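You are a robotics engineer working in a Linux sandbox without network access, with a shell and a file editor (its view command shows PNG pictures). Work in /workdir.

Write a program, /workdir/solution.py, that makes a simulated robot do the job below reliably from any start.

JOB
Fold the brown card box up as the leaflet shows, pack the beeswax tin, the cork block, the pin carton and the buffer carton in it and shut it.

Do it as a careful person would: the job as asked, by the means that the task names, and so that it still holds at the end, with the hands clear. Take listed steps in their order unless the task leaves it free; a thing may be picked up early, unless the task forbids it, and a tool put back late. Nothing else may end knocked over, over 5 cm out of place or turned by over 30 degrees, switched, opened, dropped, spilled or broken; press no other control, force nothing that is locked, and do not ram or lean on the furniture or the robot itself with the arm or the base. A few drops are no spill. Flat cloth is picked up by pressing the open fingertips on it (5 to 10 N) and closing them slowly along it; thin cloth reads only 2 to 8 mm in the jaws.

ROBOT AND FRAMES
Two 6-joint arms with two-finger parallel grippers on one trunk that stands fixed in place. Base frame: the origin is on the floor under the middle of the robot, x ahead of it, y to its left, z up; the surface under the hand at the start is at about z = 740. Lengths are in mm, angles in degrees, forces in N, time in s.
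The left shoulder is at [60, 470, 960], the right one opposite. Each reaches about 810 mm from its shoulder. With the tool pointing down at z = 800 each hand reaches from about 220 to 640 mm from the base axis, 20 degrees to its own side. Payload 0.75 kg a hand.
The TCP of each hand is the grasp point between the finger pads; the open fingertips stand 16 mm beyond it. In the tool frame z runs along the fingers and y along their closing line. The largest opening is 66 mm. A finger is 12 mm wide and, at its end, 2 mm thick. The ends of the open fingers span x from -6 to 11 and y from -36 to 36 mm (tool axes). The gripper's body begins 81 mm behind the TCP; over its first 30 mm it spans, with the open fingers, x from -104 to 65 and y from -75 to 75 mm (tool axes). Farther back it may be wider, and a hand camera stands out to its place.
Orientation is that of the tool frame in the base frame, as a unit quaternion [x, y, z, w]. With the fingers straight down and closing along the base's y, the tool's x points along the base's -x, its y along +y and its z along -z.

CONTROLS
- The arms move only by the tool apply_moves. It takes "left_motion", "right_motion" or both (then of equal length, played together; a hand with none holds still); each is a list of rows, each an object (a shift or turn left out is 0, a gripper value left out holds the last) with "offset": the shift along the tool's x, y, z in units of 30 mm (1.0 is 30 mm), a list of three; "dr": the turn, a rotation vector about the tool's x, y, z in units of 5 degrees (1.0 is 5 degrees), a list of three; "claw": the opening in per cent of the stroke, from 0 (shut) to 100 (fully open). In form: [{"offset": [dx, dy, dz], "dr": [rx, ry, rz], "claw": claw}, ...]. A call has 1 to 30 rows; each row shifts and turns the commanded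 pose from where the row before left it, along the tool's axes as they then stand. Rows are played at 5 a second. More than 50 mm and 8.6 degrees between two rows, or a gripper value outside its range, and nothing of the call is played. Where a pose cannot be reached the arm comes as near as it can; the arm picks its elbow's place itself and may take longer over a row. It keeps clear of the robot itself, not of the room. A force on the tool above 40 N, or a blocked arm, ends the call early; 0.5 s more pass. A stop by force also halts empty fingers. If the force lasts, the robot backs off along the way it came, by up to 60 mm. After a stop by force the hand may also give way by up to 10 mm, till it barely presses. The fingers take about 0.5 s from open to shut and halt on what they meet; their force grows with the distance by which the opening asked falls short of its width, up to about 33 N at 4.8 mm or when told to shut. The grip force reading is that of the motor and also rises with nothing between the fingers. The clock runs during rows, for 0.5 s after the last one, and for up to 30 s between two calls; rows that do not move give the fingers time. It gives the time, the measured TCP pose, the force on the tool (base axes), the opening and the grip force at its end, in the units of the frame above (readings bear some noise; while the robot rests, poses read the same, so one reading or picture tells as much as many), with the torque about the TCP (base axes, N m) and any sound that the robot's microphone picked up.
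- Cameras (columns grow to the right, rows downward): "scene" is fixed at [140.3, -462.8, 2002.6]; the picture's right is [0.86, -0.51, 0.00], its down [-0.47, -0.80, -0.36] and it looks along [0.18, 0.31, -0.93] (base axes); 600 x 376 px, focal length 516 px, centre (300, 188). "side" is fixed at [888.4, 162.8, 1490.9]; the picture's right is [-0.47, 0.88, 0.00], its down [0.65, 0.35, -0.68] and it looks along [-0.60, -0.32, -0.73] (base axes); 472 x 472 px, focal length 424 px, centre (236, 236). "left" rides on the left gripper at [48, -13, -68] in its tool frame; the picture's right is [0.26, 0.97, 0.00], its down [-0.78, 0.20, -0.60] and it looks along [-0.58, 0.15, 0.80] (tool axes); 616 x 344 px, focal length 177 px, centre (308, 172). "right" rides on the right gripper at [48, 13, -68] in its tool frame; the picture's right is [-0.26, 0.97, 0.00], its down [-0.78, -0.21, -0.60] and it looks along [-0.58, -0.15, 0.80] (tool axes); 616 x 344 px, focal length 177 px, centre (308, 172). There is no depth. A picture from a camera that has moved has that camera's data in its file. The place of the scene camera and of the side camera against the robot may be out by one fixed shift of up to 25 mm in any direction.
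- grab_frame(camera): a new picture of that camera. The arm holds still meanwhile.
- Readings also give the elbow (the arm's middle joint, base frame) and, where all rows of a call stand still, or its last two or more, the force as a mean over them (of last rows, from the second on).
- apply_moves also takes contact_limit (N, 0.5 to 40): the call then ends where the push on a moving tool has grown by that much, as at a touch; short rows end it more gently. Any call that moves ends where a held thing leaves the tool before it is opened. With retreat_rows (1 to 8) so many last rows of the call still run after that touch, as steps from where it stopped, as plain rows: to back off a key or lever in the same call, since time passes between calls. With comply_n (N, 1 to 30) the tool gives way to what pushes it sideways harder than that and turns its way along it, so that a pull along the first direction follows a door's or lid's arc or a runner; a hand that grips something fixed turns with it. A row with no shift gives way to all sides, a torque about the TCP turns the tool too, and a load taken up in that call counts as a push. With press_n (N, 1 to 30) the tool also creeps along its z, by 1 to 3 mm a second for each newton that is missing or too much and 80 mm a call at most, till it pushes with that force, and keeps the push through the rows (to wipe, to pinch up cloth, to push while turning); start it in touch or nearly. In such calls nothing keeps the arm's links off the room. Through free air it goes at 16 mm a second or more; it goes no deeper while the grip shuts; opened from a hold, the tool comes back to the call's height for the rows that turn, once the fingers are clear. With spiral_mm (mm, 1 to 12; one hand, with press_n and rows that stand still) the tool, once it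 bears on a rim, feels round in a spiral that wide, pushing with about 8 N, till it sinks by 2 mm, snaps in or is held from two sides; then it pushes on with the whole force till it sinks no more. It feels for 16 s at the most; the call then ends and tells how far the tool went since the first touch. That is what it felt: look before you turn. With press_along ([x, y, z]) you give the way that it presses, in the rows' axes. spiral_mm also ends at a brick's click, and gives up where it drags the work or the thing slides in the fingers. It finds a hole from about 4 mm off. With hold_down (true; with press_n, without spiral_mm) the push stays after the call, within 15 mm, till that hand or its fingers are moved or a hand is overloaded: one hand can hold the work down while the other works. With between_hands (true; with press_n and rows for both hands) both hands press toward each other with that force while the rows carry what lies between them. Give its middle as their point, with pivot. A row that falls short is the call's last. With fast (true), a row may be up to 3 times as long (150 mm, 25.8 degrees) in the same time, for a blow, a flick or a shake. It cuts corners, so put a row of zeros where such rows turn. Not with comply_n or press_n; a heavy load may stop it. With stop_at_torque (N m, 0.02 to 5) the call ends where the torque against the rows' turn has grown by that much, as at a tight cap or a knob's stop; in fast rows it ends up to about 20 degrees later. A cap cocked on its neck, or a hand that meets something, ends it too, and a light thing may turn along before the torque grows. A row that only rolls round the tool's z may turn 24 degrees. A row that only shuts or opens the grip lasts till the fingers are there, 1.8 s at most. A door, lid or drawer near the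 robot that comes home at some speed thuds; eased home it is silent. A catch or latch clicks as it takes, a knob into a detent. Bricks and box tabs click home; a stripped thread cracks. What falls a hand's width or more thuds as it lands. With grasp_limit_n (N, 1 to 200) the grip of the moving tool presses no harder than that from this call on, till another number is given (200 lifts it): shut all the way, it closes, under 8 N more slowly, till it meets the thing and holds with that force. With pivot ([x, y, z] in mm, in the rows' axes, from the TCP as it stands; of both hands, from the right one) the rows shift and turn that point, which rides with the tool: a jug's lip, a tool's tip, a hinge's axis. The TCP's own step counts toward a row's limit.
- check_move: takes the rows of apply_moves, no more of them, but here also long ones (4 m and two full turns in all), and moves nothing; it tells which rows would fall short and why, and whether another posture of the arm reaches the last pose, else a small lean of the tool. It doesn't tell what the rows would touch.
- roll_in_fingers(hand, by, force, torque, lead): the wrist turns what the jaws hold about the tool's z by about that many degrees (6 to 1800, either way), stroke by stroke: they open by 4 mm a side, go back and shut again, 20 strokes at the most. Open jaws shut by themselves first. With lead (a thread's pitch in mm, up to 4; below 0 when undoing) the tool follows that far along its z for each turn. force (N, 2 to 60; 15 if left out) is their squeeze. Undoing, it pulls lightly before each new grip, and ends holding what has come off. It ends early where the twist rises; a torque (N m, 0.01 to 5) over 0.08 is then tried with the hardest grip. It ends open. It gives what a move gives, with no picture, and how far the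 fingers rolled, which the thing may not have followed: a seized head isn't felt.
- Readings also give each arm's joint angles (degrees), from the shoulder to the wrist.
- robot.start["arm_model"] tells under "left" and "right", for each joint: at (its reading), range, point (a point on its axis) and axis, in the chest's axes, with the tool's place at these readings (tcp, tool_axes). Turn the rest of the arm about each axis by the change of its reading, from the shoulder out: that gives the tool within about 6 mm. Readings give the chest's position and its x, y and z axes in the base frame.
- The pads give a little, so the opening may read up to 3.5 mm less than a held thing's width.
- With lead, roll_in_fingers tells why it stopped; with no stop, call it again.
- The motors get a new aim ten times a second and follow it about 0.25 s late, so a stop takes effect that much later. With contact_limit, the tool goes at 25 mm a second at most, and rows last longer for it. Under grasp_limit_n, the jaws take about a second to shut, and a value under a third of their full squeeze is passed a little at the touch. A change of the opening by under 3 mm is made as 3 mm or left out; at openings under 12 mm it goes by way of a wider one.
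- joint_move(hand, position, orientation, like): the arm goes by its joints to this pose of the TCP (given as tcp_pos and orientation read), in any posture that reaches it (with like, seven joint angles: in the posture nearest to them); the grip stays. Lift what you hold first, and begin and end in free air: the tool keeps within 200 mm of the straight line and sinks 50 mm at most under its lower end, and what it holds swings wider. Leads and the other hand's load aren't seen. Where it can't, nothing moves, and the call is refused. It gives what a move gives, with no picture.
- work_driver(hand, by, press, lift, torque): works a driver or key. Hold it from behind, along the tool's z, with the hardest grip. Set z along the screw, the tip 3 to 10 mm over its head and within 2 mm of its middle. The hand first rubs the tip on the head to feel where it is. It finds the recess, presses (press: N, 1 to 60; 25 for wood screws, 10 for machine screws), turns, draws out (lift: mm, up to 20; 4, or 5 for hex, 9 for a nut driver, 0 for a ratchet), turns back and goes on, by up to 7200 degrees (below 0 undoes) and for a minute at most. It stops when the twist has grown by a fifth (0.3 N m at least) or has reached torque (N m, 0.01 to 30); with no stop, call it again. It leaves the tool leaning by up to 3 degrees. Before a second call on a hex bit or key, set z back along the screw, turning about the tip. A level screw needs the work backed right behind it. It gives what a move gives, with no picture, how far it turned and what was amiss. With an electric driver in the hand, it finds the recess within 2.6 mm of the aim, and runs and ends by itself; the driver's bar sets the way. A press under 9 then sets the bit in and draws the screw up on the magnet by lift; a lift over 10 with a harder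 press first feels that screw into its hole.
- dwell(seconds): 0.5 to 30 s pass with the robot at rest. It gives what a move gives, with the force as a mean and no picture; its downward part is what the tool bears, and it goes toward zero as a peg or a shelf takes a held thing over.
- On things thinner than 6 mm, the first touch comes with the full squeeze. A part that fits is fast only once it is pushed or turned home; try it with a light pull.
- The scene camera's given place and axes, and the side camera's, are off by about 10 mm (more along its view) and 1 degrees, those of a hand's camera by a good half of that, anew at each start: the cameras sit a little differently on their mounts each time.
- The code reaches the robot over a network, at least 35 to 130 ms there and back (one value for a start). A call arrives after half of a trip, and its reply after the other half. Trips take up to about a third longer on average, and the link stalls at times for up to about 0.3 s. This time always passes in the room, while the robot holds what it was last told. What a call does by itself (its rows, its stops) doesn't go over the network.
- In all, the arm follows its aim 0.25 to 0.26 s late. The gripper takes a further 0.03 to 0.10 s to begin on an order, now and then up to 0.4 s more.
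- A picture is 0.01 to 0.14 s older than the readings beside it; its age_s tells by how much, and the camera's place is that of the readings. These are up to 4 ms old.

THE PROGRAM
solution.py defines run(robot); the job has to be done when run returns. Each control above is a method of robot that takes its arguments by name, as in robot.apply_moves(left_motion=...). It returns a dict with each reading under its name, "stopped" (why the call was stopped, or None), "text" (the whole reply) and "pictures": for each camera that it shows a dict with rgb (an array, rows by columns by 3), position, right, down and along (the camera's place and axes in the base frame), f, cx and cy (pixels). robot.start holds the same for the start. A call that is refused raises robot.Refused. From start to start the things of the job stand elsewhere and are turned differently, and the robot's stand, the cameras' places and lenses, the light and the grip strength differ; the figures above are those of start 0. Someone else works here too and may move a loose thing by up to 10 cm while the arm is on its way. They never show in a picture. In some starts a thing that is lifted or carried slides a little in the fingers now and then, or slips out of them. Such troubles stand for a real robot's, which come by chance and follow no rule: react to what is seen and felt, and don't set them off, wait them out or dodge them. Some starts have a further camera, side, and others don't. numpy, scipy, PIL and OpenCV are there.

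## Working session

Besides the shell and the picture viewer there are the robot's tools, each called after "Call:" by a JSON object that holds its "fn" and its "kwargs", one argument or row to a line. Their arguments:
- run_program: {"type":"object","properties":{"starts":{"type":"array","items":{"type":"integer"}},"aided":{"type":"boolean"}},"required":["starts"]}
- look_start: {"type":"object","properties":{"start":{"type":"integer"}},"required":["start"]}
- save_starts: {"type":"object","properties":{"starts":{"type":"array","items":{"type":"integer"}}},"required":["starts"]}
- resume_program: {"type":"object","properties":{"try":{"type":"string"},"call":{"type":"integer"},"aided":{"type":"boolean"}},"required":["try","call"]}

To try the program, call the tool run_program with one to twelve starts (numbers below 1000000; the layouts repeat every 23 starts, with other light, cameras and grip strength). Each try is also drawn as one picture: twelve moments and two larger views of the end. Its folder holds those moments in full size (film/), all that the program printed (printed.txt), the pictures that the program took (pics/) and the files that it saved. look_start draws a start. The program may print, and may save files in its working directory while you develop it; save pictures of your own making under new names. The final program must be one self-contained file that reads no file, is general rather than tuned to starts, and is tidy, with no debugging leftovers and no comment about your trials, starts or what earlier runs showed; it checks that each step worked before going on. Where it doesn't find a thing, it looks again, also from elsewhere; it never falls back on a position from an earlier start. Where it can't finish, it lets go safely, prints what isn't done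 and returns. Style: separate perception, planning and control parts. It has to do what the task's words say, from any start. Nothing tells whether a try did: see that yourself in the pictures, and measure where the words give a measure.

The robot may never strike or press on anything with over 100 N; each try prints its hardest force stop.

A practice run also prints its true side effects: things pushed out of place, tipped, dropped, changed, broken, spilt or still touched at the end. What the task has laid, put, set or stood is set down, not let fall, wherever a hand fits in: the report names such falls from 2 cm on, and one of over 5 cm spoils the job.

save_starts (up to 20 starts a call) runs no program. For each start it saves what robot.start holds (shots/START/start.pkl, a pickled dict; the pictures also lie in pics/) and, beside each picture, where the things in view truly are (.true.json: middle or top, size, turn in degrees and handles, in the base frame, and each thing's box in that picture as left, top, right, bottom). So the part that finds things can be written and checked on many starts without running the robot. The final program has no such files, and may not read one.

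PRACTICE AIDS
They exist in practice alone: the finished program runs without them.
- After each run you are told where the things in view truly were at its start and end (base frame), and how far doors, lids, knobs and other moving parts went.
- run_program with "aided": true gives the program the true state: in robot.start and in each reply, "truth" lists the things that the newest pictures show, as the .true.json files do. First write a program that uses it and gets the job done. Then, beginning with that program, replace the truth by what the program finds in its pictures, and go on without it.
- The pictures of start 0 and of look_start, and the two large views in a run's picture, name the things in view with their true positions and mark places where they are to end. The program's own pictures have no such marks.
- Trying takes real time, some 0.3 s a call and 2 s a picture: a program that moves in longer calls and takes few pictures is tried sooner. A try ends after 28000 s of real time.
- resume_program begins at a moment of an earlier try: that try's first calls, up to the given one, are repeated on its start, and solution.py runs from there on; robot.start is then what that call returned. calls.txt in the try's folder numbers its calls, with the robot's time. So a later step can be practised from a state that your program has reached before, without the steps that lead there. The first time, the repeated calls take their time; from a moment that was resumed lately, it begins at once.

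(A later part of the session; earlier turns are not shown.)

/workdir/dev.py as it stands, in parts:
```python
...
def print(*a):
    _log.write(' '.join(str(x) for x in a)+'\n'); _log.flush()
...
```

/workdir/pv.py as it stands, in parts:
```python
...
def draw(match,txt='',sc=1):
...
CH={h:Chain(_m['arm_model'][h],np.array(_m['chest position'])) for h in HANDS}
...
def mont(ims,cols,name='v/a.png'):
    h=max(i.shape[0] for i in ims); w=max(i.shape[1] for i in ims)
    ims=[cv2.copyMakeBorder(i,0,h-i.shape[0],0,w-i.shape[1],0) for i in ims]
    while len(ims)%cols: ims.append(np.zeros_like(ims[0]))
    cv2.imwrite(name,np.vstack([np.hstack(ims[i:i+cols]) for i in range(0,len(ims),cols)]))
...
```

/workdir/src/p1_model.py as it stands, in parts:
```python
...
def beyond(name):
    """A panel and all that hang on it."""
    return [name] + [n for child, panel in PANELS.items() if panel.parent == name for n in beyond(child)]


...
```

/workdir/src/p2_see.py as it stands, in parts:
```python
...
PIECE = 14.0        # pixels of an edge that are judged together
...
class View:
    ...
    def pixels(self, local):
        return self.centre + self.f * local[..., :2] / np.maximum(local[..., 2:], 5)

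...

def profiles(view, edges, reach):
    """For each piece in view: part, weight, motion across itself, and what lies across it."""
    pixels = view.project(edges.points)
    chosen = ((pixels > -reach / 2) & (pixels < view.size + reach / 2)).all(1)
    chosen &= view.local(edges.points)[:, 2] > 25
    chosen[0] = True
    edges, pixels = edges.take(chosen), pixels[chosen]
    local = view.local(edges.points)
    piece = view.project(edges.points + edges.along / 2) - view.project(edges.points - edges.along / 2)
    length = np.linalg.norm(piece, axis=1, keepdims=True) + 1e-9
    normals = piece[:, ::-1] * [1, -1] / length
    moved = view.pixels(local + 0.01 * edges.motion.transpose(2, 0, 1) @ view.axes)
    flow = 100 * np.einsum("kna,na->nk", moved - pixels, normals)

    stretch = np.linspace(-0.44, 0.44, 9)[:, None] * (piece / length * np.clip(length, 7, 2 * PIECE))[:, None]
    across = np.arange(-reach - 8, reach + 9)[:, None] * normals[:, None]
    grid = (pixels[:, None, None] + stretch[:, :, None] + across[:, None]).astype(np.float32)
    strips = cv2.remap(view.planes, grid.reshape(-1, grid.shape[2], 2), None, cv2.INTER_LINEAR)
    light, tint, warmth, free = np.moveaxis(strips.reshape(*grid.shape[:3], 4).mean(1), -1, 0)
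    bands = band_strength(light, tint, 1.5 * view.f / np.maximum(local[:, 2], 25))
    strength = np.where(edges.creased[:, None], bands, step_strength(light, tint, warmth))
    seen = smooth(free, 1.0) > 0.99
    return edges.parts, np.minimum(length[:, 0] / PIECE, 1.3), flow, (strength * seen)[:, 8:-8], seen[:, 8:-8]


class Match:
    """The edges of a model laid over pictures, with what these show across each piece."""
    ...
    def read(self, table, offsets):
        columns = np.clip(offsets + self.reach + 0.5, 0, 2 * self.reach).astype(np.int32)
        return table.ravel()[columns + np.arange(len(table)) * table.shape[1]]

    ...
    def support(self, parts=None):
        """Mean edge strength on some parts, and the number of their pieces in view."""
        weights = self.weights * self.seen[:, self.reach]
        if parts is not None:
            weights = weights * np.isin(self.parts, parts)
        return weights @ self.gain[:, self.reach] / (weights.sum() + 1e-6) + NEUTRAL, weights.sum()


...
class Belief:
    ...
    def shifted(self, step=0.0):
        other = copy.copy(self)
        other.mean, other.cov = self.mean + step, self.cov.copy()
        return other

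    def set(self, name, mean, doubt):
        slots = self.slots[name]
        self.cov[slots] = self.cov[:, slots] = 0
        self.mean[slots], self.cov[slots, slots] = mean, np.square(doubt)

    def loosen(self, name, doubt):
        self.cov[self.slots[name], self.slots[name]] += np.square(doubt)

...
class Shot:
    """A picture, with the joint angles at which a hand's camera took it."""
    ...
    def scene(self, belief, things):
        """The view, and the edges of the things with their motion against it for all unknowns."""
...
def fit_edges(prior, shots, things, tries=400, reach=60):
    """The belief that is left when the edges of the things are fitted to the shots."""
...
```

```bash
cd /workdir; sed -n 1,200p ex.py
```

```text
from dv import *
def tool(lx,ly,close):
    """fingers leaning by lx, ly degrees toward +X, +Y; close = direction of the tool's y"""
    z=unit([np.tan(np.radians(lx)),np.tan(np.radians(ly)),-1]); y=unit(np.array(close,float)-z*(z@close))
    return np.column_stack([np.cross(y,z),y,z])
class X:
    def __init__(s,robot,n0=0,run=None):
        s.spy=Spy(robot,n0); s.rig=Rig(s.spy); s.spy.rig=s.rig; s.snap={}
        if run:
            import glob
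            s.rig.arms,T=pickle.loads(pickle.load(open(glob.glob('/workdir/runs/%s*/snap.pkl'%run)[0],'rb'))[n0]); s.spy.T={**T,**s.spy.T}
            s.rig.take(robot.start)
        s.loc()
    def mark(s):
        s.snap[s.spy.n]=pickle.dumps((s.rig.arms,s.spy.T)); pickle.dump(s.snap,open('snap.pkl','wb'))
    def loc(s):
        if getattr(s.spy,'onlid',0): return s.lidframe()
        s.c,y=s.spy.box(); s.B=turn(EZ,y)
    def g(s,p,R,gap=0,F=(0,0,0),finger=0):
        """finger: direction (box frame) that picks the finger whose tip is at p"""
        p=np.array(p,float)
        if not np.isscalar(finger): p=p-np.sign(R[:,1]@finger)*gap/2*R[:,1]
        return Goal(s.c+s.B@p,s.B@R,gap,s.B@np.array(F,float))
    def mv(s,tag='',**kw):
        s.spy.tag=tag; s.ok(s.rig.move({h:kw.pop(h) for h in HANDS if h in kw},**kw))
    def pl(s,tag='',**kw):
        s.spy.tag=tag; s.ok(s.rig.place({h:kw.pop(h) for h in HANDS if h in kw},**kw))
    def ok(s,v):
        if not v: s.pic('scene','left','right'); raise Failed('stopped')
        s.mark()
    def pic(s,*cams):
        for c in cams: s.spy.grab_frame(camera=c)
        s.spy.save(); s.mark()
    def sync(s):
        for h in HANDS:
            a=s.rig[h]; s.rig.jump(h,Goal(a.tip+[0,0,5],a.rot,a.gap))
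        s.spy.grab_frame(camera='scene'); s.loc(); log(s.spy.state(True))
    def feel(s,tag,h,*a,**kw):
        s.spy.tag=tag; return s.rig.feel(h,*a,**kw)
    def hold(s,h,p,R,F=20):
        p=vec(p[0],p[1],3); a=s.rig[h]
        s.pl('hold',**{h:s.g(p+[0,0,7],R)})
        s.spy.tag='touch'; s.rig.land(h); s.spy.tag='press'; s.rig.press(h,F)
        s.loc()
    def lift(s,h,z=70):
        a=s.rig[h]; g=replace(a.goal,force=np.zeros(3))
        s.pl('lift',within=9,**{h:[g,g.moved(vec(0,0,740+z-g.tip[2]))]})
    def scoop(s,h,hinge,out,r,k,tilt=10,N=10,tops=(14,28,45),ly=0):
        hinge=vec(hinge[0],hinge[1],0); out=np.array(out,float); a=s.rig[h]; s.spy.finger={h:out}
        R=tool(-tilt*out[0],-tilt*out[1]+ly,EY if out@EX==0 else -EX*SIGN[h]); P=hinge+(r+7)*out
        e=lambda th:s.B@(out*cosd(th)+EZ*sind(th))
        F=lambda th:(1.0+0.8*k*min(th,7.5+0.425*th)/r*1000)*e(th+90)-N*e(th)
        for i in range(4):
            s.loc()
            s.pl('over',**{h:[s.g(P+40*EZ,R,66,finger=out),s.g(P+7*EZ,R,66,finger=out)]})
            s.spy.tag='land'; s.rig.land(h); z0=a.tip[2]
            s.feel('slide',h,a.goal.moved(-11*e(0)),step=1.5,rest=2)
            s.mv('load',**{h:a.adopt(-N*e(0)-2*EZ)}); p0=a.tip; t=0
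            for top in tops:
                g=a.goal
                s.mv('arc%d'%top,step=4,**{h:[replace(g.moved(r*(e(u)-e(t))),force=F(u)) for u in np.linspace(t,top,4)]})
                p=a.tip-p0+r*e(0); p[2]=a.tip[2]-z0; t=np.degrees(np.arctan2(p[2],p@e(0))); rr=np.hypot(p[2],p@e(0)); log('   t %.0f r %.1f'%(t,rr))
                held=rr>r-7
                if not held: log('SLIPPED'); break
            g=replace(a.goal,force=np.zeros(3))
            s.pl('off',within=9,step=10,**{h:[g.moved(8*e(0)),g.moved(22*e(0)+10*EZ)]})
            if held: return
        s.ok(False)
    def sweep(s,h,hinge,out,r0,k,peak,stops=(),r=33,wait=0,tilt=30,ly=0):
        hinge=vec(hinge[0],hinge[1],1.5); out=np.array(out,float); a=s.rig[h]; s.spy.finger={h:out}
        R=tool(-tilt*out[0],-tilt*out[1]+ly,EY if out@EX==0 else -EX*SIGN[h])
        s.pl('over',**{h:[s.g(hinge+(r0+10)*out+25*EZ,R,66,finger=out)]})
        def at(th,f=1):
            e=out*cosd(th)+EZ*sind(th); n=-out*sind(th)+EZ*cosd(th)
            return s.g(hinge+r*e-1.5*n,R,66,f*(k*(7.5+0.425*th)/r*1000*np.clip((th-10)/40,0,1)*n),out)
        s.mv('under',step=6,**{h:[s.g(hinge+(r0+8)*out+3*EZ,R,66,finger=out),at(6)]})
        t0=6; s.at=at
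        for b in (*stops,peak):
            s.mv('arc%d'%b,step=6,**{h:[at(t) for t in np.linspace(t0,b,int((b-t0)/10)+2)[1:]]}); t0=b
        if wait: s.spy.dwell(seconds=wait)
        s.pl('back',within=9,step=12,**{h:[at(t,0) for t in np.linspace(peak,55,5)]+[at(55,0).moved(s.B@(8*out+50*EZ))]})
        s.spy.finger={}
    def take_hold(s,h,X0=0,Y0=45,F=23):
        sg=SIGN[h]; o=OTHER[h]; Rh=tool(0,20*sg,EY)
        s.pl('ready',within=9,**{o:s.g((X0,-sg*Y0,80),Rh),h:s.g((X0,sg*158,80),tool(0,-12*sg,EY),66,finger=sg*EY)})
        s.hold(o,(X0,-sg*Y0),Rh,F)
    def side(s,h,peak=125):
        sg=SIGN[h]; s.take_hold(h)
        s.scoop(h,(0,sg*106.5),sg*EY,43.2,0.0062)
        s.sweep(h,(0,sg*106.5),sg*EY,43.2,0.0062,peak,wait=30)
        s.lift(OTHER[h])
    def ear(s,h,fx,peak=150,r=30,z=24,lean=4,stops=(),wait=20):
        sg=SIGN[h]; axis=turn(EX,-sg*lean)@EZ; root=vec(fx*58.3,sg*106.5,1.5); R0=turn(EX,-sg*lean)@tool(0,0,EY)
        def at(ph,gap=0,up=0):
            T=turn(axis,-sg*fx*ph); return s.g(root+T@(r*fx*EX)+(z+up)*axis,T@R0,gap)
        ph0=s.spy.ang(h[0].upper()+('FE' if fx<0 else 'BE'))
        s.pl('over',**{h:[at(ph0,50,50).moved(s.B@(6*sg*EY))]})
        s.mv('down',**{h:[at(ph0,50).moved(s.B@(6*sg*EY))]},step=15)
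        s.mv('grip',**{h:[at(ph0,20),at(ph0)]},rest=3)
        for b in (*stops,peak):
            s.mv('ear%d'%b,**{h:[at(p) for p in np.linspace(ph0,b,int((b-ph0)/12)+2)[1:]]}); ph0=b
        s.spy.dwell(seconds=wait)
        s.mv('back',**{h:[at(p) for p in np.linspace(peak,75,4)[1:]]})
        s.mv('open',**{h:[at(75,30)]},rest=3)
        s.pl('up',within=9,**{h:[at(75,30,60)]})
    def pitch(s,top=90,L0=43,Xg=-15,zg=21,F=8,extra=4,xs=(410,395,274)):
        hinge=vec(-61.5,0,1.5); h0=(s.c+s.B@hinge)[0]
        def at(h,ps,gap=0,f=0,up=0,back=False):
            sg=SIGN[h]; S=turn(EX,-sg*10); T=turn(EY,-ps); R=S@tool(-L0,0,EY)
            p=vec(Xg,sg*106.5,1.5)+zg*S@EZ-up*R[:,2]
            dx=(np.interp(ps,[12,55],[xs[2],xs[1]]) if back else np.interp(ps,[10,36,45,top],[h0,xs[0],xs[0],xs[1]]))-h0
            return s.g(hinge+T@(p-hinge),turn(EY,-np.interp(ps,[15,40],[0,extra]))@T@R,gap,-f*EZ).moved(dx*EX)
        both=lambda fn:{h:fn(h) for h in HANDS}
        s.pl('over',**both(lambda h:[at(h,0,36,up=70)]))
        s.mv('down',step=15,**both(lambda h:[at(h,0,36)]))
        s.mv('grip',rest=3,**both(lambda h:[at(h,0)]))
        a=0
        for b in (28,45,65,top):
            s.mv('pitch%d'%b,swing=4,step=12,**both(lambda h:[at(h,p,0,np.interp(p,[35,70],[0,F])) for p in np.linspace(a,b,5)[1:]])); a=b
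        s.pic('side'); s.spy.dwell(seconds=30)
        s.mv('return',swing=4,**both(lambda h:[at(h,p,back=True) for p in np.linspace(top,5,18)[1:]]))
        s.mv('open',rest=2,**both(lambda h:[at(h,5,30,back=True)]))
        s.pl('up',within=9,**both(lambda h:[replace(at(h,15,30,back=True),tip=s.rig[h].goal.tip+[10,0,70])]))
    def roll(s,h,Y=40,rB=26,d=14):
        from p1_model import panel_frames
        sg=SIGN[h]; o=OTHER[h]; Rh=tool(-10,22*sg,EY); R=lambda l:tool(l,-10*sg,sg*EX)
        s.pl('ready',within=9,**{o:s.g((22,-sg*52,90),Rh),h:s.g((-90,sg*(Y+20),130),R(-12),66)})
        s.hold(o,(22,-sg*52),Rh,20); s.spy.finger={h:-EX}; fw0=s.spy.ang('FW')
        def on(fw,al,r,off):
            T,t=panel_frames({'front wall':fw,'wall top':min(al*.7,90),'inner wall':al-min(al*.7,90)})['inner wall']
            return T@vec(-111.1-r,sg*Y,-off)+t,T@EZ
        def edge(fw,F=0,out=0):
            l=np.interp(fw,[fw0,88],[-12,12]); E,n=on(fw,0,39.4,0)
            return s.g(E-d*vec(-sind(l+4),0,cosd(l+4))-out*EX,R(l),66,F*n,-EX)
        def pad(al,l,F):
            B,n=on(84,al,rB,1); return s.g(B,R(l),66,F*n,-EX)
        s.pl('over',**{h:[edge(fw0,0,8).moved(vec(6,0,35)),edge(fw0,0,8)]})
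        s.mv('fw',step=6,swing=4,**{h:[edge(t,3) for t in np.linspace(fw0,84,6)]})
        s.mv('p50',step=6,**{h:[pad(15,18,4),pad(30,22,4),pad(50,25,5)]})
        s.mv('p100',step=6,**{h:[pad(70,25,5),pad(90,25,6)]}); s.spy.dwell(seconds=30)
        s.pl('back',within=9,**{h:[pad(60,25,0),pad(30,22,0),pad(30,22,0).moved(vec(-45,0,0)),pad(30,22,0).moved(vec(-50,0,40))]})
        s.pic('side',o); s.loc()
        fw0=s.spy.ang('FW'); al0=s.spy.ang('WT')+s.spy.ang('IW'); s.spy.finger={h:EX}
        def at(fw,al,xA=None,lean=0,off=2,F=0,Fx=0):
            B,n=on(fw,al,rB,off)
            return s.g(B,R(lean),0 if xA is None else np.clip((B[0]-xA)/cosd(lean),0,66),F*n+Fx*EX,EX)
        s.pl('over',**{h:[at(fw0,al0,None,20,14).moved(40*EZ),at(fw0,al0,None,20,14)]})
        s.mv('a45',step=6,**{h:[at(fw0,al0,None,20,2,2),at((fw0+84)/2,al0+8,None,20,2,3),at(84,al0+18,None,20,2,4)]})
        s.mv('a90',step=6,**{h:[at(84,75,-84,17,1,F=5),at(84,90,-84,15,0,F=6)]})
        s.mv('a120',step=5,**{h:[at(87,105,-74,15,0,F=8),at(90,120,-66,12,0,F=8)]}); s.pic('side',o)
    def tuck(s,h,tag,pts,Y=40,**kw):
        """pts: (inner finger X, z, outer finger X, lean, Fx, Fz)"""
        sg=SIGN[h]; s.spy.finger={h:EX}
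        s.mv(tag,step=4,swing=3,**kw,**{h:[s.g((x,sg*Y,z),tool(l,-10*sg,sg*EX),max(0,(x-xa)/cosd(l)),(fx,0,fz),EX) for x,z,xa,l,fx,fz in pts]})
    def unroll(s,h):
        s.tuck(h,'rot',[(-58,19,-58,-8,4,0)],rest=2)
        s.mv('open',rest=2,**{h:replace(s.rig[h].goal,gap=30,force=np.zeros(3))}); s.spy.finger={}
        s.lift(h,100); o=OTHER[h]; s.mv('drag',step=8,**{o:s.rig[o].goal.moved(vec(-28,0,0))}); s.lift(o,100); s.loc()
    def backear(s,h,peak=148,r=37,z=29,wait=20):
        sg=SIGN[h]; o=OTHER[h]; root=vec(58.3,sg*106.5,0); Rh=tool(0,22*sg,EY)
        def at(ph,gap=0,up=0):
            T=turn(EZ,-sg*ph); return s.g(root+T@(r*EX)+(z+up)*EZ,T@tool(15,0,EY),gap)
        s.pl('ready',within=9,**{o:s.g((-10,-sg*48,90),Rh),h:at(0,36,60)})
        s.hold(o,(-10,-sg*48),Rh,15)
        s.pl('over',**{h:at(0,36,30)})
        s.mv('down',**{h:[at(0,36)]},step=15)
        s.mv('grip',**{h:[at(0)]},rest=3)
        s.mv('ear',**{h:[at(p) for p in np.linspace(0,peak,14)[1:]]})
        s.spy.dwell(seconds=wait)
        s.mv('back',**{h:[at(p) for p in np.linspace(peak,92,6)[1:]]})
        s.mv('open',**{h:[at(92,24)]},rest=3)
        s.pl('up',within=9,**{h:[at(92,24,60)]}); s.lift(o,90)
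    def lidframe(s):
        t=s.spy.T['brown card box back wall']; y=-unit(vec(*t['axis'][:2],0)); s.B=np.column_stack([np.cross(y,EZ),y,EZ]); s.c=vec(*t['pivot'][:2],740)-61.5*s.B[:,0]; s.spy.frame=s.c,np.degrees(np.arctan2(s.B[1,0],s.B[0,0]))
    def pitch2(s,top=92,L0=40,Xg=15,zg=22,F=7,hx=288,rest=46):
        hinge=vec(61.5,0,1.5); h0=(s.c+s.B@hinge)[0]
        def at(h,ps,gap=0,f=0,up=0,back=False):
            sg=SIGN[h]; T=turn(EY,ps); R=turn(EX,-sg*3)@tool(L0,0,EY)
            p=vec(Xg,sg*106.5,zg)-up*R[:,2]
            dx=(hx if back else np.interp(ps,[8,50],[h0,hx]))-h0
            return s.g(hinge+T@(p-hinge),T@R,gap,-f*EZ).moved(dx*EX)
        both=lambda fn:{h:fn(h) for h in HANDS}
        s.pl('high',within=9,**both(lambda h:[s.g((0,SIGN[h]*120,130),tool(10,0,EY),36)]))
        s.pl('over',**both(lambda h:[at(h,0,36).moved(45*EZ)]))
        s.mv('down',step=15,**both(lambda h:[at(h,0,36)]))
        s.mv('grip',rest=3,**both(lambda h:[at(h,0)]))
        a=0
        for b in (20,45,65,top):
            s.mv('pitch%d'%b,swing=4,step=12,**both(lambda h:[at(h,p,0,np.interp(p,[35,70],[0,F])) for p in np.linspace(a,b,5)[1:]])); a=b
        s.pic('side'); s.spy.dwell(seconds=30)
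        s.mv('return',swing=4,**both(lambda h:[at(h,p,back=True) for p in np.linspace(top,rest,10)[1:]]))
        s.mv('open',rest=2,**both(lambda h:[at(h,rest,30,back=True)]))
        s.pl('up',within=9,**both(lambda h:[at(h,rest,30,up=70,back=True)]))
    def wing(s,h,peak=140):
        sg=SIGN[h]; o=OTHER[h]; Rh=tool(0,20*sg,EY)
        s.pl('ready',within=9,**{o:s.g((174,-sg*45,80),Rh),h:s.g((174,sg*150,80),tool(0,-12*sg,EY),66,finger=sg*EY)})
        s.hold(o,(174,-sg*45),Rh,23)
        s.scoop(h,(174,sg*102),sg*EY,35,0.0055)
        s.sweep(h,(174,sg*102),sg*EY,35,0.0055,peak,r=26,wait=30,stops=(90,))
        s.lift(o)
```

```bash
cd /workdir; cat pv.py mont.py; sed -n 255,360p ex.py
```

```text
"""offline perception helpers"""
import sys,glob,pickle,time
sys.path.insert(0,'/workdir/src')
from p2_see import *
np.set_printoptions(precision=1,suppress=True,linewidth=200)
TN={n:'brown card box '+n.replace(' wing',' lid wing').replace('flap','lid flap') for n in CREASES}
def truebox(T):
    b=T['brown card box']; ang={n:T.get(TN[n],{}).get('now',0.) for n in CREASES}
    if b['tilt']>20:
        t=T['brown card box back wall']; y=-unit(vec(*t['axis'][:2],0)); x=np.cross(y,EZ)
        return Box(vec(*t['pivot'][:2],740)-61.5*x,np.degrees(np.arctan2(x[1],x[0])),ang,'lid')
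    return Box(vec(*b['centre'][:2],740),b['yaw']+90,ang)
def tippose(p):
    h=p['cam']; R=Rotation.from_quat(p['reading'][h+'_orientation']).as_matrix(); return np.array(p['reading'][h+'_tcp_pos'])+16*R[:,2],R
def draw(match,txt='',sc=1):
    ims=[]
    for view,edges in match.scenes:
        im=cv2.resize(view.rgb[...,::-1],None,fx=sc,fy=sc,interpolation=cv2.INTER_CUBIC)
        px=view.project(edges.points); ch=((px>-2)&(px<view.size+2)).all(1)&(view.local(edges.points)[:,2]>25); ch[0]=True
        _,_,_,st,seen=profiles(view,edges,4); e=edges.take(ch)
        for p,a,s,ok,c in zip(e.points,e.along,st[:,3:5].max(1),seen[:,4],e.creased):
            if ok: cv2.line(im,*[tuple(int(x) for x in (view.project(p+k*a*.25)+.5)*sc*16-8) for k in(1,-1)],((0,130,0) if c else (255,0,0)) if s>0.4 else (0,0,255),1,cv2.LINE_AA,4)
        cv2.putText(im,txt,(3,14),0,0.45,(0,0,0),3); cv2.putText(im,txt,(3,14),0,0.45,(255,255,255),1); ims.append(im)
    return ims
_m=pickle.load(open('/workdir/shots/0/start.pkl','rb'))
CH={h:Chain(_m['arm_model'][h],np.array(_m['chest position'])) for h in HANDS}
def mkshot(p):
    h=p['cam']
    if h not in HANDS: return Shot(h,p['pic'])
    tip,R=tippose(p); return Shot(h,p['pic'],CH[h],CH[h].inverse(tip,R,np.radians(np.array(p['reading'][h+'_joint angles'])[JOINTS]))[0])
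def mont(ims,cols,name='v/a.png'):
    h=max(i.shape[0] for i in ims); w=max(i.shape[1] for i in ims)
    ims=[cv2.copyMakeBorder(i,0,h-i.shape[0],0,w-i.shape[1],0) for i in ims]
    while len(ims)%cols: ims.append(np.zeros_like(ims[0]))
    cv2.imwrite(name,np.vstack([np.hstack(ims[i:i+cols]) for i in range(0,len(ims),cols)]))
import json
def shot(s):
    S=pickle.load(open('shots/%d/start.pkl'%s,'rb')); T={}
    for f in glob.glob('shots/%d/pics/*.true.json'%s):
        j=json.load(open(f)); j=j if isinstance(j,list) else j.get('things',j)
        for t in j: T[t['name']]=t
    return S,T
import sys,cv2,glob,numpy as np
# usage: mont.py run out cols scale name... ; name = prefix of pic e.g. 003_right or index list
run=sorted(glob.glob('runs/%s*'%sys.argv[1]))[-1]; cols=int(sys.argv[2]); sc=float(sys.argv[3])
fs=[]
for n in sys.argv[4:]:
    crop=None
    if '@' in n: n,c=n.split('@'); crop=[int(v) for v in c.split(',')]
    for f in sorted(glob.glob(f'{run}/pics/{n}*.png')+glob.glob(f'{run}/{n}*.png')): fs.append((f,crop))
ims=[]
for f,crop in fs:
    im=cv2.imread(f)
    if crop: im=im[crop[1]:crop[3],crop[0]:crop[2]]
    im=cv2.resize(im,None,fx=sc,fy=sc,interpolation=cv2.INTER_CUBIC if sc>1 else cv2.INTER_AREA)
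    cv2.putText(im,f.split('/')[-1][:-4],(3,14),0,0.5,(0,0,255),1); ims.append(im)
h=max(i.shape[0] for i in ims); w=max(i.shape[1] for i in ims)
ims=[cv2.copyMakeBorder(i,0,h-i.shape[0],0,w-i.shape[1],0) for i in ims]
while len(ims)%cols: ims.append(np.zeros_like(ims[0]))
cv2.imwrite('v/a.png',np.vstack([np.hstack(ims[i:i+cols]) for i in range(0,len(ims),cols)])); print(len(fs),'pics')
        s.scoop2(h,(174,sg*102),sg*EY,35,0.2)
        s.sweep2(h,(174,sg*102),sg*EY,35,0.2,peak,stops=(60,90))
        s.lift(o)
    def flap2(s,h,Y=40,peak=132,px=305,wait=30):
        sg=SIGN[h]; o=OTHER[h]; Rh=tool(0,22*sg,EY); s.loc(); b0=s.spy.ang('BW'); P=vec(61.5,sg*Y,1.5)
        u=lambda t:vec(cosd(t),0,sind(t)); R=lambda l,ly=0:tool(l,-sg*ly,sg*EX)
        E=P+191*u(b0)
        s.rig.jump(o,s.g((-15,-sg*55,100),Rh)); s.mv('gap',**{o:replace(s.rig[o].goal,gap=0)})
        s.hold(o,(-15,-sg*55),Rh,15); s.spy.finger={h:EX}
        s.rig.jump(h,s.g(E+[-30,0,45],R(5,15),66)); 
        s.pl('down',within=6,**{h:[s.g(E+[14,0,20],R(3,15),66,finger=EX),s.g(E+[14,0,-26],R(0,15),66,finger=EX)]})
        s.mv('raise',step=12,**{h:[s.g(P+164*u(t)+2*u(t-90),R(np.interp(t,[b0,72],[0,-14]),np.interp(t,[b0,72],[15,0])),66,finger=EX) for t in np.linspace(b0+4,72,5)]})
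        s.mv('grip',**{h:[s.g(P+164*u(72)+2*u(-18),R(-16),g,finger=EX) for g in (50,35,20,4)]+[s.g(P+164*u(72),R(-16),0)]},rest=3); s.spy.finger={}
        s.pic('side'); s.lift(o,90); s.pl('away',within=9,**{o:s.g((40,-sg*200,140),Rh)})
        s.flap3(h,Y,peak,px,wait)
    def flap3(s,h,Y=40,peak=132,px=315,wait=30):
        sg=SIGN[h]; P=vec(61.5,sg*Y,1.5); u=lambda t:vec(cosd(t),0,sind(t)); R=lambda l,ly=0:tool(l,-sg*ly,sg*EX)
        p0=(s.c+s.B@vec(61.5,0,0))[0]
        def at(t,fl,gap=0,up=0):
            f=np.interp(fl,[2,15],[0,4])
            return s.g(P+156*u(t)+(8+up)*u(t+fl),R(t+fl-90),gap,-f*EZ*(gap==0)).moved((px-p0)*EX)
        s.mv('carry',step=15,**{h:at(72,2)})
        for a,b in((72,50),(50,25),(25,3)):
            s.mv('lower',step=15,swing=4,**{h:[at(t,np.interp(t,[3,25,50,72],[peak,85,40,2])) for t in np.linspace(a,b,5)]})
        s.pic('side'); s.spy.dwell(seconds=wait)
        s.mv('back',**{h:[at(2,f) for f in np.linspace(peak,80,6)]})
        s.mv('open',rest=2,**{h:at(2,80,24)}); s.pl('up',within=9,**{h:at(2,80,24,60)})
    def flatten(s,h,peak=168,Y=50,r=27,wait=30):
        sg=SIGN[h]; a=s.rig[h]; H=vec(217.5,sg*Y,1.5); u=lambda t:vec(cosd(t),0,sind(t))
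        def at(th,off=1.5,f=1): return s.g(H+r*u(th)-off*u(th+90),tool(np.interp(th,[80,150],[0,15]),-12*sg,sg*EX),0,f*np.interp(th,[80,130,170],[0,9,12])*u(th+90))
        s.pl('over',within=5,**{h:[at(80,22).moved(50*EZ),at(80,22)]})
        for a0,b in((80,130),(130,peak)): s.mv('flat',step=6,**{h:[at(t) for t in np.linspace(a0,b,5)]})
        s.spy.dwell(seconds=wait)
        s.mv('back',step=12,**{h:[at(t,4,0) for t in np.linspace(peak,90,5)]+[at(90,10,0).moved(50*EZ)]})
    def tip(s,h,Y=50,px=350,top=44):
        sg=SIGN[h]; P=vec(61.5,sg*Y,1.5); u=lambda t:vec(cosd(t),0,sind(t)); fl=s.spy.ang('FLAP'); p0=(s.c+s.B@vec(61.5,0,0))[0]
        def at(t,gap=0,up=0):
            f=fl+3
            return s.g(P+156*u(t)+(14+up)*u(t+f),tool(t+f-90,0,sg*EX),gap).moved(np.interp(t,[10,top],[0,px-p0])*EX)
        s.pl('over',**{h:at(0,30,50)}); s.mv('down',step=15,**{h:at(0,30)}); s.mv('grip',rest=3,**{h:at(0)})
        s.mv('tip',step=15,**{h:[at(t) for t in np.linspace(0,top,8)]})
        s.mv('open',rest=2,**{h:at(top,30)}); s.pl('up',within=9,**{h:at(top,30,50)}); s.spy.onlid=0; s.loc()
    def shut(s,h,Y=45,z=3):
        sg=SIGN[h]; o=OTHER[h]; s.loc(); P=vec(61.5,sg*Y,1.5); u=lambda t:vec(cosd(t),0,sind(t)); b0=s.spy.ang('BW'); R=lambda l:tool(l,0,sg*EX)
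        Rh=tool(25,24*sg,EY); s.rig.jump(o,s.g((-20,-sg*80,110),Rh)); s.mv('gap',**{o:replace(s.rig[o].goal,gap=0)})
        s.hold(o,(5,-sg*58),Rh,12); s.spy.finger={h:EX}; H=P+157*u(b0)
        s.rig.jump(h,s.g(H+[-20,0,70],R(0)))
        s.pl('down',within=6,**{h:[s.g(H+[14,0,45],R(0),66,finger=EX),s.g(H+[14,0,-16],R(0),66,finger=EX)]})
        s.mv('raise',step=12,**{h:[s.g(P+157*u(t)+[2,0,-16],R(np.interp(t,[55,88],[0,-18])),66,np.interp(t,[b0,90],[0,2])*u(t+90),finger=EX) for t in np.linspace(b0+2,88,8)]})
        def at(g,gap=23,l=None,F=None,b=90):
            e=u(180-g); l=np.interp(g,[0,15,35,90],[-5,0,22,-26]) if l is None else l
            F=np.interp(g,[0,40,60,85],[4,4,4,3])*u(np.interp(g,[0,40,85],[-95,-100,-130])) if F is None else F
            return s.g(P+43.2*u(b)+100*e+1.5*u(90-g),R(l),gap,F,finger=EX)
        s.mv('vee',step=8,**{h:[at(84,66,F=-2*EX),at(84,40,F=-2*EX),at(84,23,F=-2*EX),at(80)]},rest=2); s.pic('side')
        g=replace(s.rig[o].goal,force=np.zeros(3)); s.pl('leave',within=9,**{o:[g,g.moved(-120*g.rot[:,2])]}); s.pl('leave',within=9,**{o:s.g((-40,-sg*200,160),Rh)})
        a=80
        for b in (60,40,25,15,8,0):
            s.mv('lid%d'%b,step=8,swing=4,**{h:[at(t) for t in np.linspace(a,b,4)]}); a=b
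        s.pic('side'); s.mv('press',**{h:at(0,F=-12*EZ)},rest=2); s.spy.dwell(seconds=10); s.pic('side')
        s.mv('ease',**{h:at(0,F=0*EZ)},rest=2); s.mv('ease',**{h:at(8,F=0*EZ)},rest=2);  s.mv('ease',**{h:at(25,F=0*EZ)},rest=2)
        s.pl('up',within=9,**{h:s.rig[h].goal.moved(60*EZ)}); s.spy.dwell(seconds=10)
    def shut2(s,h,Y=45,F=14):
        sg=SIGN[h]; o=OTHER[h]; s.loc(); P=vec(61.5,-sg*Y,1.5); u=lambda t:vec(cosd(t),0,sind(t)); b0=s.spy.ang('BW')
        Rh=tool(0,55*sg,-sg*EX); b=s.rig[o]; T=vec(-18,-sg*94,46)
        s.rig.jump(o,s.g(T+[0,-sg*20,60],Rh)); s.pl('over',**{o:s.g(T+[0,0,8],Rh,36)})
        s.touch(o,-8); b.adopt(-4*EZ); s.rig.press(o,F); s.loc()
        R=lambda ly:tool(0,-sg*ly,EY); H=P+157*u(b0)
        s.rig.jump(h,s.g(H+[-10,0,70],R(25))); s.mv('gap',**{h:replace(s.rig[h].goal,gap=0)})
        s.pl('down',within=6,**{h:[s.g(H+[24,0,45],R(25)),s.g(H+[24,0,-20],R(25))]})
        s.mv('raise',step=12,**{h:[s.g(P+157*u(t)+[11,0,-20],R(25),0,np.interp(t,[b0,90],[0,2])*u(t+90)) for t in np.linspace(b0+2,90,8)]})
        def at(g,F=None,ly=None):
            F=3*u(np.interp(g,[0,45,90],[-100,-115,-170])) if F is None else F
            return s.g(P*[1,np.interp(g,[10,45],[0,1]),1]*0+P+43.2*EZ+93*u(180-g)+1.5*u(90-g)+np.interp(g,[74,90],[5.5,10])*EX,R(25),0,F)
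        s.mv('lid70',step=8,**{h:[at(t) for t in np.linspace(88,70,4)]}); s.mv('lid48',step=8,**{h:[at(t) for t in np.linspace(70,48,4)]}); s.pic('side')
        g=replace(b.goal,force=np.zeros(3)); s.pl('leave',within=9,**{o:[g,g.moved(6*EZ),g.moved(-60*g.rot[:,2]+10*EZ)]})
        a=48
        for c in (35,25,15,8,0):
            s.mv('lid%d'%c,step=8,swing=4,**{h:[at(t) for t in np.linspace(a,c,4)]}); a=c
        s.pic('side'); s.mv('press',**{h:at(0,F=-12*EZ)},rest=2); s.spy.dwell(seconds=10); s.pic('side')
        s.mv('ease',**{h:at(0,F=0*EZ)},rest=2); s.mv('ease',**{h:at(8,F=0*EZ)},rest=2);  s.mv('ease',**{h:at(25,F=0*EZ)},rest=2)
        s.pl('up',within=9,**{h:s.rig[h].goal.moved(60*EZ)}); s.spy.dwell(seconds=10)
    def shut3(s,h,Y=10,holds=()):
        sg=SIGN[h]; o=OTHER[h]; s.loc(); P=vec(61.5,sg*Y,1.5); u=lambda t:vec(cosd(t),0,sind(t)); b0=s.spy.ang('BW')
        Rh=tool(37,0,EY); b=s.rig[o]; T=vec(5,-sg*106.5,24); oh=lambda gap,up=0:s.g(T+up*vec(-.3,0,1),Rh,gap)
        s.pl('far',within=9,**{o:oh(30,80)}); s.pl('over',**{o:oh(30,45)}); s.mv('down',step=15,**{o:oh(30)}); s.mv('grip',rest=3,**{o:oh(0)}); s.loc()
        def at(t,out=0,F=None):
            H=P+43.2*u(min(t,90))+114*u(t); l=np.interp(t,[50,65,80,100,162,168,176],[18,33,48,54,54,40,20]); R=tool(l,0,EY)
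            if F is None: F=np.interp(t,[b0,55,78,120,150],[0,1,5,5,4])*u(np.interp(t,[55,78,115,160],[-150,-116,-98,-95]))
            k=np.clip((t-158)/6,0,1); p=H+(1-k)*(20*R[:,2]-11.3*R[:,0])+k*(-20*u(t)+1.5*u(t-90)-5.5*R[:,0])
            return s.g(p+out*EX,R,0,F)
        s.pl('far',within=9,**{h:[s.rig[h].goal.moved(30*EZ),at(b0,10).moved(85*EZ)]})
        s.pl('down',within=6,**{h:[at(b0,14).moved(60*EZ),at(b0,14)]})
        s.mv('raise',step=12,**{h:[at(t) for t in np.linspace(b0,80,8)]}); s.mv('raise',step=12,**{h:[at(t) for t in np.linspace(80,112,8)]}); s.pic('side')
        s.mv('open',rest=2,**{o:oh(24)}); s.pl('leave',within=9,**{o:[oh(24).moved(s.B@vec(-28,0,36)),oh(24).moved(s.B@vec(-30,-sg*110,50))]})
        a=112
        for c in (130,145,155,162,168,174,180):
            s.mv('lid%d'%c,step=8,swing=4,**{h:[at(t) for t in np.linspace(a,c,4)]}); a=c
        s.pic('side'); s.at=at
        for n in holds:
            s.mv('press',step=8,**{h:[at(t) for t in (160,168,174,180)]+[at(180,F=-10*EZ)]},rest=2)
            for i in range(n): s.spy.dwell(seconds=30)
            s.mv('ease',step=8,**{h:[at(t,F=0*EZ) for t in (180,172,164)]+[at(164,F=0*EZ).moved(s.B@(100*(u(t)-u(164)))) for t in (155,145,135,125)]},rest=3); s.spy.dwell(seconds=5)
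    def unflap(s,h,Y=50,px=402,to=17):
        sg=SIGN[h]; o=OTHER[h]; P=vec(61.5,sg*Y,1.5); u=lambda t:vec(cosd(t),0,sind(t)); fl=s.spy.ang('FLAP')+3; p0=(s.c+s.B@vec(61.5,0,0))[0]
        def at(t,gap=0,up=0,f=fl):
            return s.g(P+156*u(t)+(14+up)*u(t+f),tool(t+f-90,0,sg*EX),gap).moved(np.interp(t,[10,44],[0,px-p0])*EX)
```

```bash
cd /workdir; sed -n 475,525p ex.py; ./S 069_start18 "^==\|FIT"
```

```text
        s.mv('press',step=5,**{h:on(0,d,N=18)},rest=2); s.pic('side')
        s.mv('up',**{h:[on(0,d,N=0),on(0,d,N=0).moved(70*EZ)]}); s.spy.dwell(seconds=30); s.pic('side')
    def shut8(s,h,Y=35,Yv=55,g0=22):
        sg=SIGN[h]; o=OTHER[h]; s.loc(); P=vec(61.5,sg*Y,1.5); u=lambda t:vec(cosd(t),0,sind(t)); b0=s.spy.ang('BW'); b=s.rig[o]; a=s.rig[h]
        def at(t,out=0):
            H=P+43.2*u(min(t,90))+114*u(t); R=tool(np.interp(t,[50,65,80,100],[18,33,48,54]),0,EY)
            F=np.interp(t,[b0,55,78,120,150],[0,1,4,4,2.5])*u(np.interp(t,[55,78,115,160],[-150,-116,-98,-95]))
            return s.g(H+20*R[:,2]-11.3*R[:,0]+out*EX,R,0,F)
        s.pl('down',within=6,**{h:[at(b0,24).moved(60*EZ),at(b0,16)]})
        s.mv('raise',step=12,**{h:[at(t) for t in np.linspace(b0,80,8)]}); s.mv('raise',step=12,**{h:[at(t) for t in np.linspace(80,116,8)]})
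        g=b.goal; s.mv('open',rest=2,**{o:replace(g,gap=24)}); g=b.goal
        s.pl('leave',within=9,**{o:[g.moved(s.B@vec(-28,0,36)),g.moved(s.B@vec(-50,-sg*120,50))]})
        s.mv('lid160',step=8,**{h:[at(t) for t in np.linspace(116,160,8)]}); s.pic('side'); s.loc()
    def vee(s,o,g,Yv=15,off=0,F=(0,0,0),lat=34):
        so=SIGN[o]; u=lambda t:vec(cosd(t),0,sind(t)); A=vec(61.5,so*Yv,44.7)+58*u(180-g)+4*u(90-g)
        lean=-np.degrees(np.arccos((64.5-A[0])/66)); lean=np.interp(g,[0,22],[-18,-34]); R=tool(lean,0,so*EX); c=u(lean)
        R=turn(c,-so*lat)@R
        return s.g(A+33*c+off*u(90+lean),R,66,F)
    def wall(s,h,X,z=55,F=0,Yw=-15):
        sg=SIGN[h]; R=turn(EX,-sg*22)@tool(16,0,EY); return s.g(vec(X,sg*Yw,z)+5.5*R[:,0],R,0,(F,0,0))
    def shut9(s,h):
        sg=SIGN[h]; o=OTHER[h]; a=s.rig[h]; s.spy.finger={o:EX}
        s.pl('vee',within=2,**{o:s.rig[o].glide(s.vee(o,22,130,70))+[s.vee(o,22,30,40),s.vee(o,22,15,6)]}); s.mv('vee',step=4,**{o:s.vee(o,22,F=(0,0,-1))}); s.pic('side')
        g=replace(a.goal,force=np.zeros(3))
        s.mv('unhook',step=6,**{h:[g.moved(s.B@vec(0,0,22)),g.moved(s.B@vec(-55,0,30))]}); s.loc()
        s.pl('wall',within=2,**{h:[s.wall(h,-90,85),s.wall(h,-84)]}); s.pic('side',h)
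        for X,F in((-68,1),(-58,3),(-48,4.5),(-44,5)): s.mv('bend',step=4,**{h:s.wall(h,X,F=F),o:s.vee(o,22,F=(-0.6*F,0,-1.5))})
        s.pic('side')
        for g in(16,11): s.mv('in',step=4,**{o:s.vee(o,g,F=(-4,0,-5))})
        s.pic('side')
        s.mv('ease',step=6,**{h:[s.wall(h,-58),s.wall(h,-80,60)],o:s.vee(o,11,F=(0,0,-5))})
        s.mv('press',step=4,**{o:s.vee(o,0,F=(0,0,-12))},rest=2); s.pic('side')
        s.mv('up',step=8,**{o:[s.vee(o,0),s.vee(o,0,off=50)]}); s.spy.dwell(seconds=30); s.spy.dwell(seconds=30); s.pic('side')
    def prs(s,o,g,Y=12,off=0,F=(0,0,0),d=58):
        so=SIGN[o]; u=lambda t:vec(cosd(t),0,sind(t)); R=turn(EX,-so*42)@tool(-20,0,EY)
        return s.g(vec(61.5,so*Y,44.7)+d*u(180-g)+2.5*u(90-g)+off*EZ,R,0,F)
    def wall(s,h,X,z=55,F=0,Yw=6):
        sg=SIGN[h]; R=turn(EX,-sg*16)@tool(14,0,EY); return s.g(vec(X,sg*Yw,z)+5.5*R[:,0],R,0,(F,0,0))
    def shut10(s,h,g0=20):
        sg=SIGN[h]; o=OTHER[h]; a=s.rig[h]
        s.pl('prs',within=2,**{o:s.rig[o].glide(s.prs(o,g0,140,50))+[s.prs(o,g0,12,30),s.prs(o,g0,12,8)]}); s.mv('prs',step=4,**{o:s.prs(o,g0,F=(0,0,-2))})
        g=replace(a.goal,force=np.zeros(3))
        s.mv('unhook',step=6,**{h:[g.moved(s.B@vec(0,0,22)),g.moved(s.B@vec(-55,0,30))]}); s.loc()
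        s.pl('wall',within=2,**{h:[s.wall(h,-85,95),s.wall(h,-82)]}); s.pic('side',h)
        for X,F in((-68,1),(-58,2),(-50,3.5)): s.mv('bend',step=4,**{h:s.wall(h,X,F=F),o:s.prs(o,g0,F=(-0.6*F,0,-2-F/2))})
        s.pic('side')
        for g,F in((16,8),(11,12)): s.mv('in',step=4,**{o:s.prs(o,g,F=(-2,0,-F))})
        s.pic('side')
        s.mv('ease',step=6,**{h:[s.wall(h,-58),s.wall(h,-80,60)],o:s.prs(o,11,F=(0,0,-6))})
        s.mv('press',step=4,**{o:s.prs(o,0,F=(0,0,-14))},rest=2); s.pic('side')
        s.mv('up',step=8,**{o:[s.prs(o,0),s.prs(o,0,off=10)]}); s.spy.dwell(seconds=30); s.spy.dwell(seconds=30); s.pic('side')
##### 069_start18
== 0 find the blank @ 0 t=0 real=0 
  FIT 42 0.65 106 base (318,-48,5) off(-0.6,6.3,-0.5)  
  FIT 132 0.67 318 base (320,-53,4) off(1.1,0.7,-1.2)  
== 1 slide the blank @ 9 t=19 real=11 (334,-70,0)
  FIT 137 0.69 317 base (338,-73,0) off(1.1,-0.4,-1.7)  
== 2 calibrate @ 17 t=33 real=20 
  FIT 91 0.67 224 base (338,-76,0) off(1.0,-3.0,-1.8)  
  FIT 110 0.59 325 base (339,-78,0) off(2.0,-4.7,-1.7)  
  FIT 87 0.69 202 base (339,-78,0) off(2.0,-5.2,-1.6)  
== 3 fold the left side up @ 26 t=46 real=28 
  FIT 142 0.70 321 base (342,-76,-1) off(1.9,-3.8,-1.7) LS=13(+4) 
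  FIT 127 0.65 316 base (343,-77,-1) off(1.9,-3.6,-1.2) LS=78(-1) 
== 4 fold the right side up @ 62 t=162 real=92 
  FIT 127 0.65 319 base (344,-78,-1) off(2.3,-2.9,-1.7) LS=78(-1) 
  FIT 132 0.67 318 base (345,-77,-0) off(2.0,-3.4,-1.2) LS=78(-1) RS=7(+1) 
  FIT 125 0.65 318 base (346,-76,0) off(1.6,-3.9,-1.5) LS=77(-1) RS=80(+1) 
== DONE @ 109
```

```bash
cd /workdir; cat >> pv.py <<'E'
def load(run):
    shots,fits=pickle.load(open(glob.glob('/workdir/runs/%s*/shots.pkl'%run)[0],'rb'))
    return {s['n']:s for s in shots},fits
def sh(s): return Shot(s['cam'],s['pic'],CH.get(s['cam']),s['q'])
def matchof(b,shots,things,reach=4): return Match([s.scene(b,things) for s in shots],reach)
E
cat > vf.py <<'E'
# vf.py RUN callnumber_of_fit [scale] [things]: draw the fit accepted at that call on the last pictures
from pv import *
S,F=load(sys.argv[1]); ims=[]; sc=float(sys.argv[3]) if len(sys.argv)>3 else 1
for n in map(int,sys.argv[2].split(',')):
    b=[b for k,b in F if k<=n][-1]; ns=[k for k in (n-1,n) if k in S]; shots=[sh(S[k]) for k in ns]
    things=['box']+[k for k in ITEMS if b[k][3]>0]
    m=matchof(b,shots,things); ims+=draw(m,'#%d'%n,sc)
    print(n,' '.join('%s %.2f/%.0f;'%(p,*m.support([p])) for p in sorted(set(m.parts))))
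mont(ims,2)
E
python3 vf.py 069_start13 59 1.4
```

```text
59 back wall 0.75/25; base 0.55/18; flap 0.68/22; front wall 0.57/27; inner wall 0.53/34; left back ear 0.46/16; left front ear 0.61/17; left side 0.61/34; left wing 0.69/24; lid 0.76/14; right back ear 0.68/19; right front ear 0.71/15; right side 0.74/31; right wing 0.76/23; wall top 0.49/13;
```

View /workdir/v/a.png

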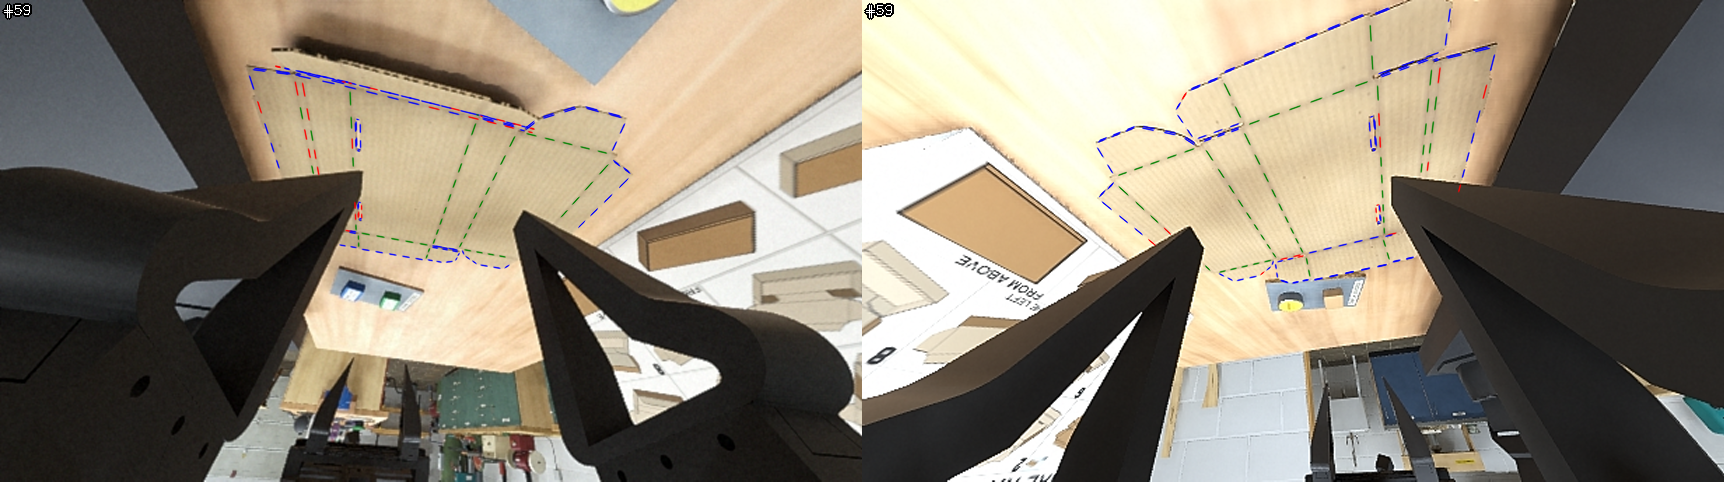

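```bash
cd /workdir; python3 - <<'E'
s=open('src/p2_see.py').read()
s=s.replace('''def profiles(view, edges, reach):''','''def crowding(pixels, normals, length):
    """How many pieces lie on each piece in the picture, itself included."""
    offsets = pixels[None] - pixels[:, None]
    across = np.einsum("nka,na->nk", offsets, normals)
    along = np.sqrt(np.maximum((offsets ** 2).sum(2) - across ** 2, 0))
    overlap = np.exp(-across ** 2 / 3) * np.clip(1 - 2 * along / (length + length.T), 0, 1)
    return (overlap * (np.abs(normals @ normals.T) > 0.95)).sum(1).clip(1)


def profiles(view, edges, reach):''')
s=s.replace('''    return edges.parts, np.minimum(length[:, 0] / PIECE, 1.3), flow,''','''    weights = np.minimum(length[:, 0] / PIECE, 1.3) / crowding(pixels, normals, length)
    return edges.parts, weights, flow,''')
open('src/p2_see.py','w').write(s)
E
cat > t8.py <<'E'
from pv import *
S,F=load('069_start13')
b=[b for k,b in F if k<=58][-1]; shots=[sh(S[58]),sh(S[59])]
for a in range(0,100,15):
    p=b.shifted(); p.loosen('box',(4,4,2)); p.set('left side',a,7); t=time.time()
    f=fit_edges(p,shots,['box']); print(a,'->',f.belief['left side'],'%.1f'%f.worth,np.array(f.match.support()),np.array(f.match.support(beyond('left side')))*[100,1],'%.2f'%(time.time()-t))
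E
python3 t8.py
```

```text
0 -> [7.2] 87.3 [  0.6 260.1] [31.7 51. ] 0.15
15 -> [33.4] 98.2 [  0.6 265.5] [55.6 56.2] 0.12
30 -> [48.8] 101.1 [  0.6 265. ] [61.2 55.7] 0.18
45 -> [49.6] 108.7 [  0.7 265. ] [69.  55.7] 0.12
60 -> [49.9] 108.1 [  0.7 265. ] [69.7 55.7] 0.12
75 -> [68.] 95.6 [  0.6 246.1] [57.4 37. ] 0.12
90 -> [68.8] 90.5 [  0.6 245.8] [55.7 38.3] 0.12
```

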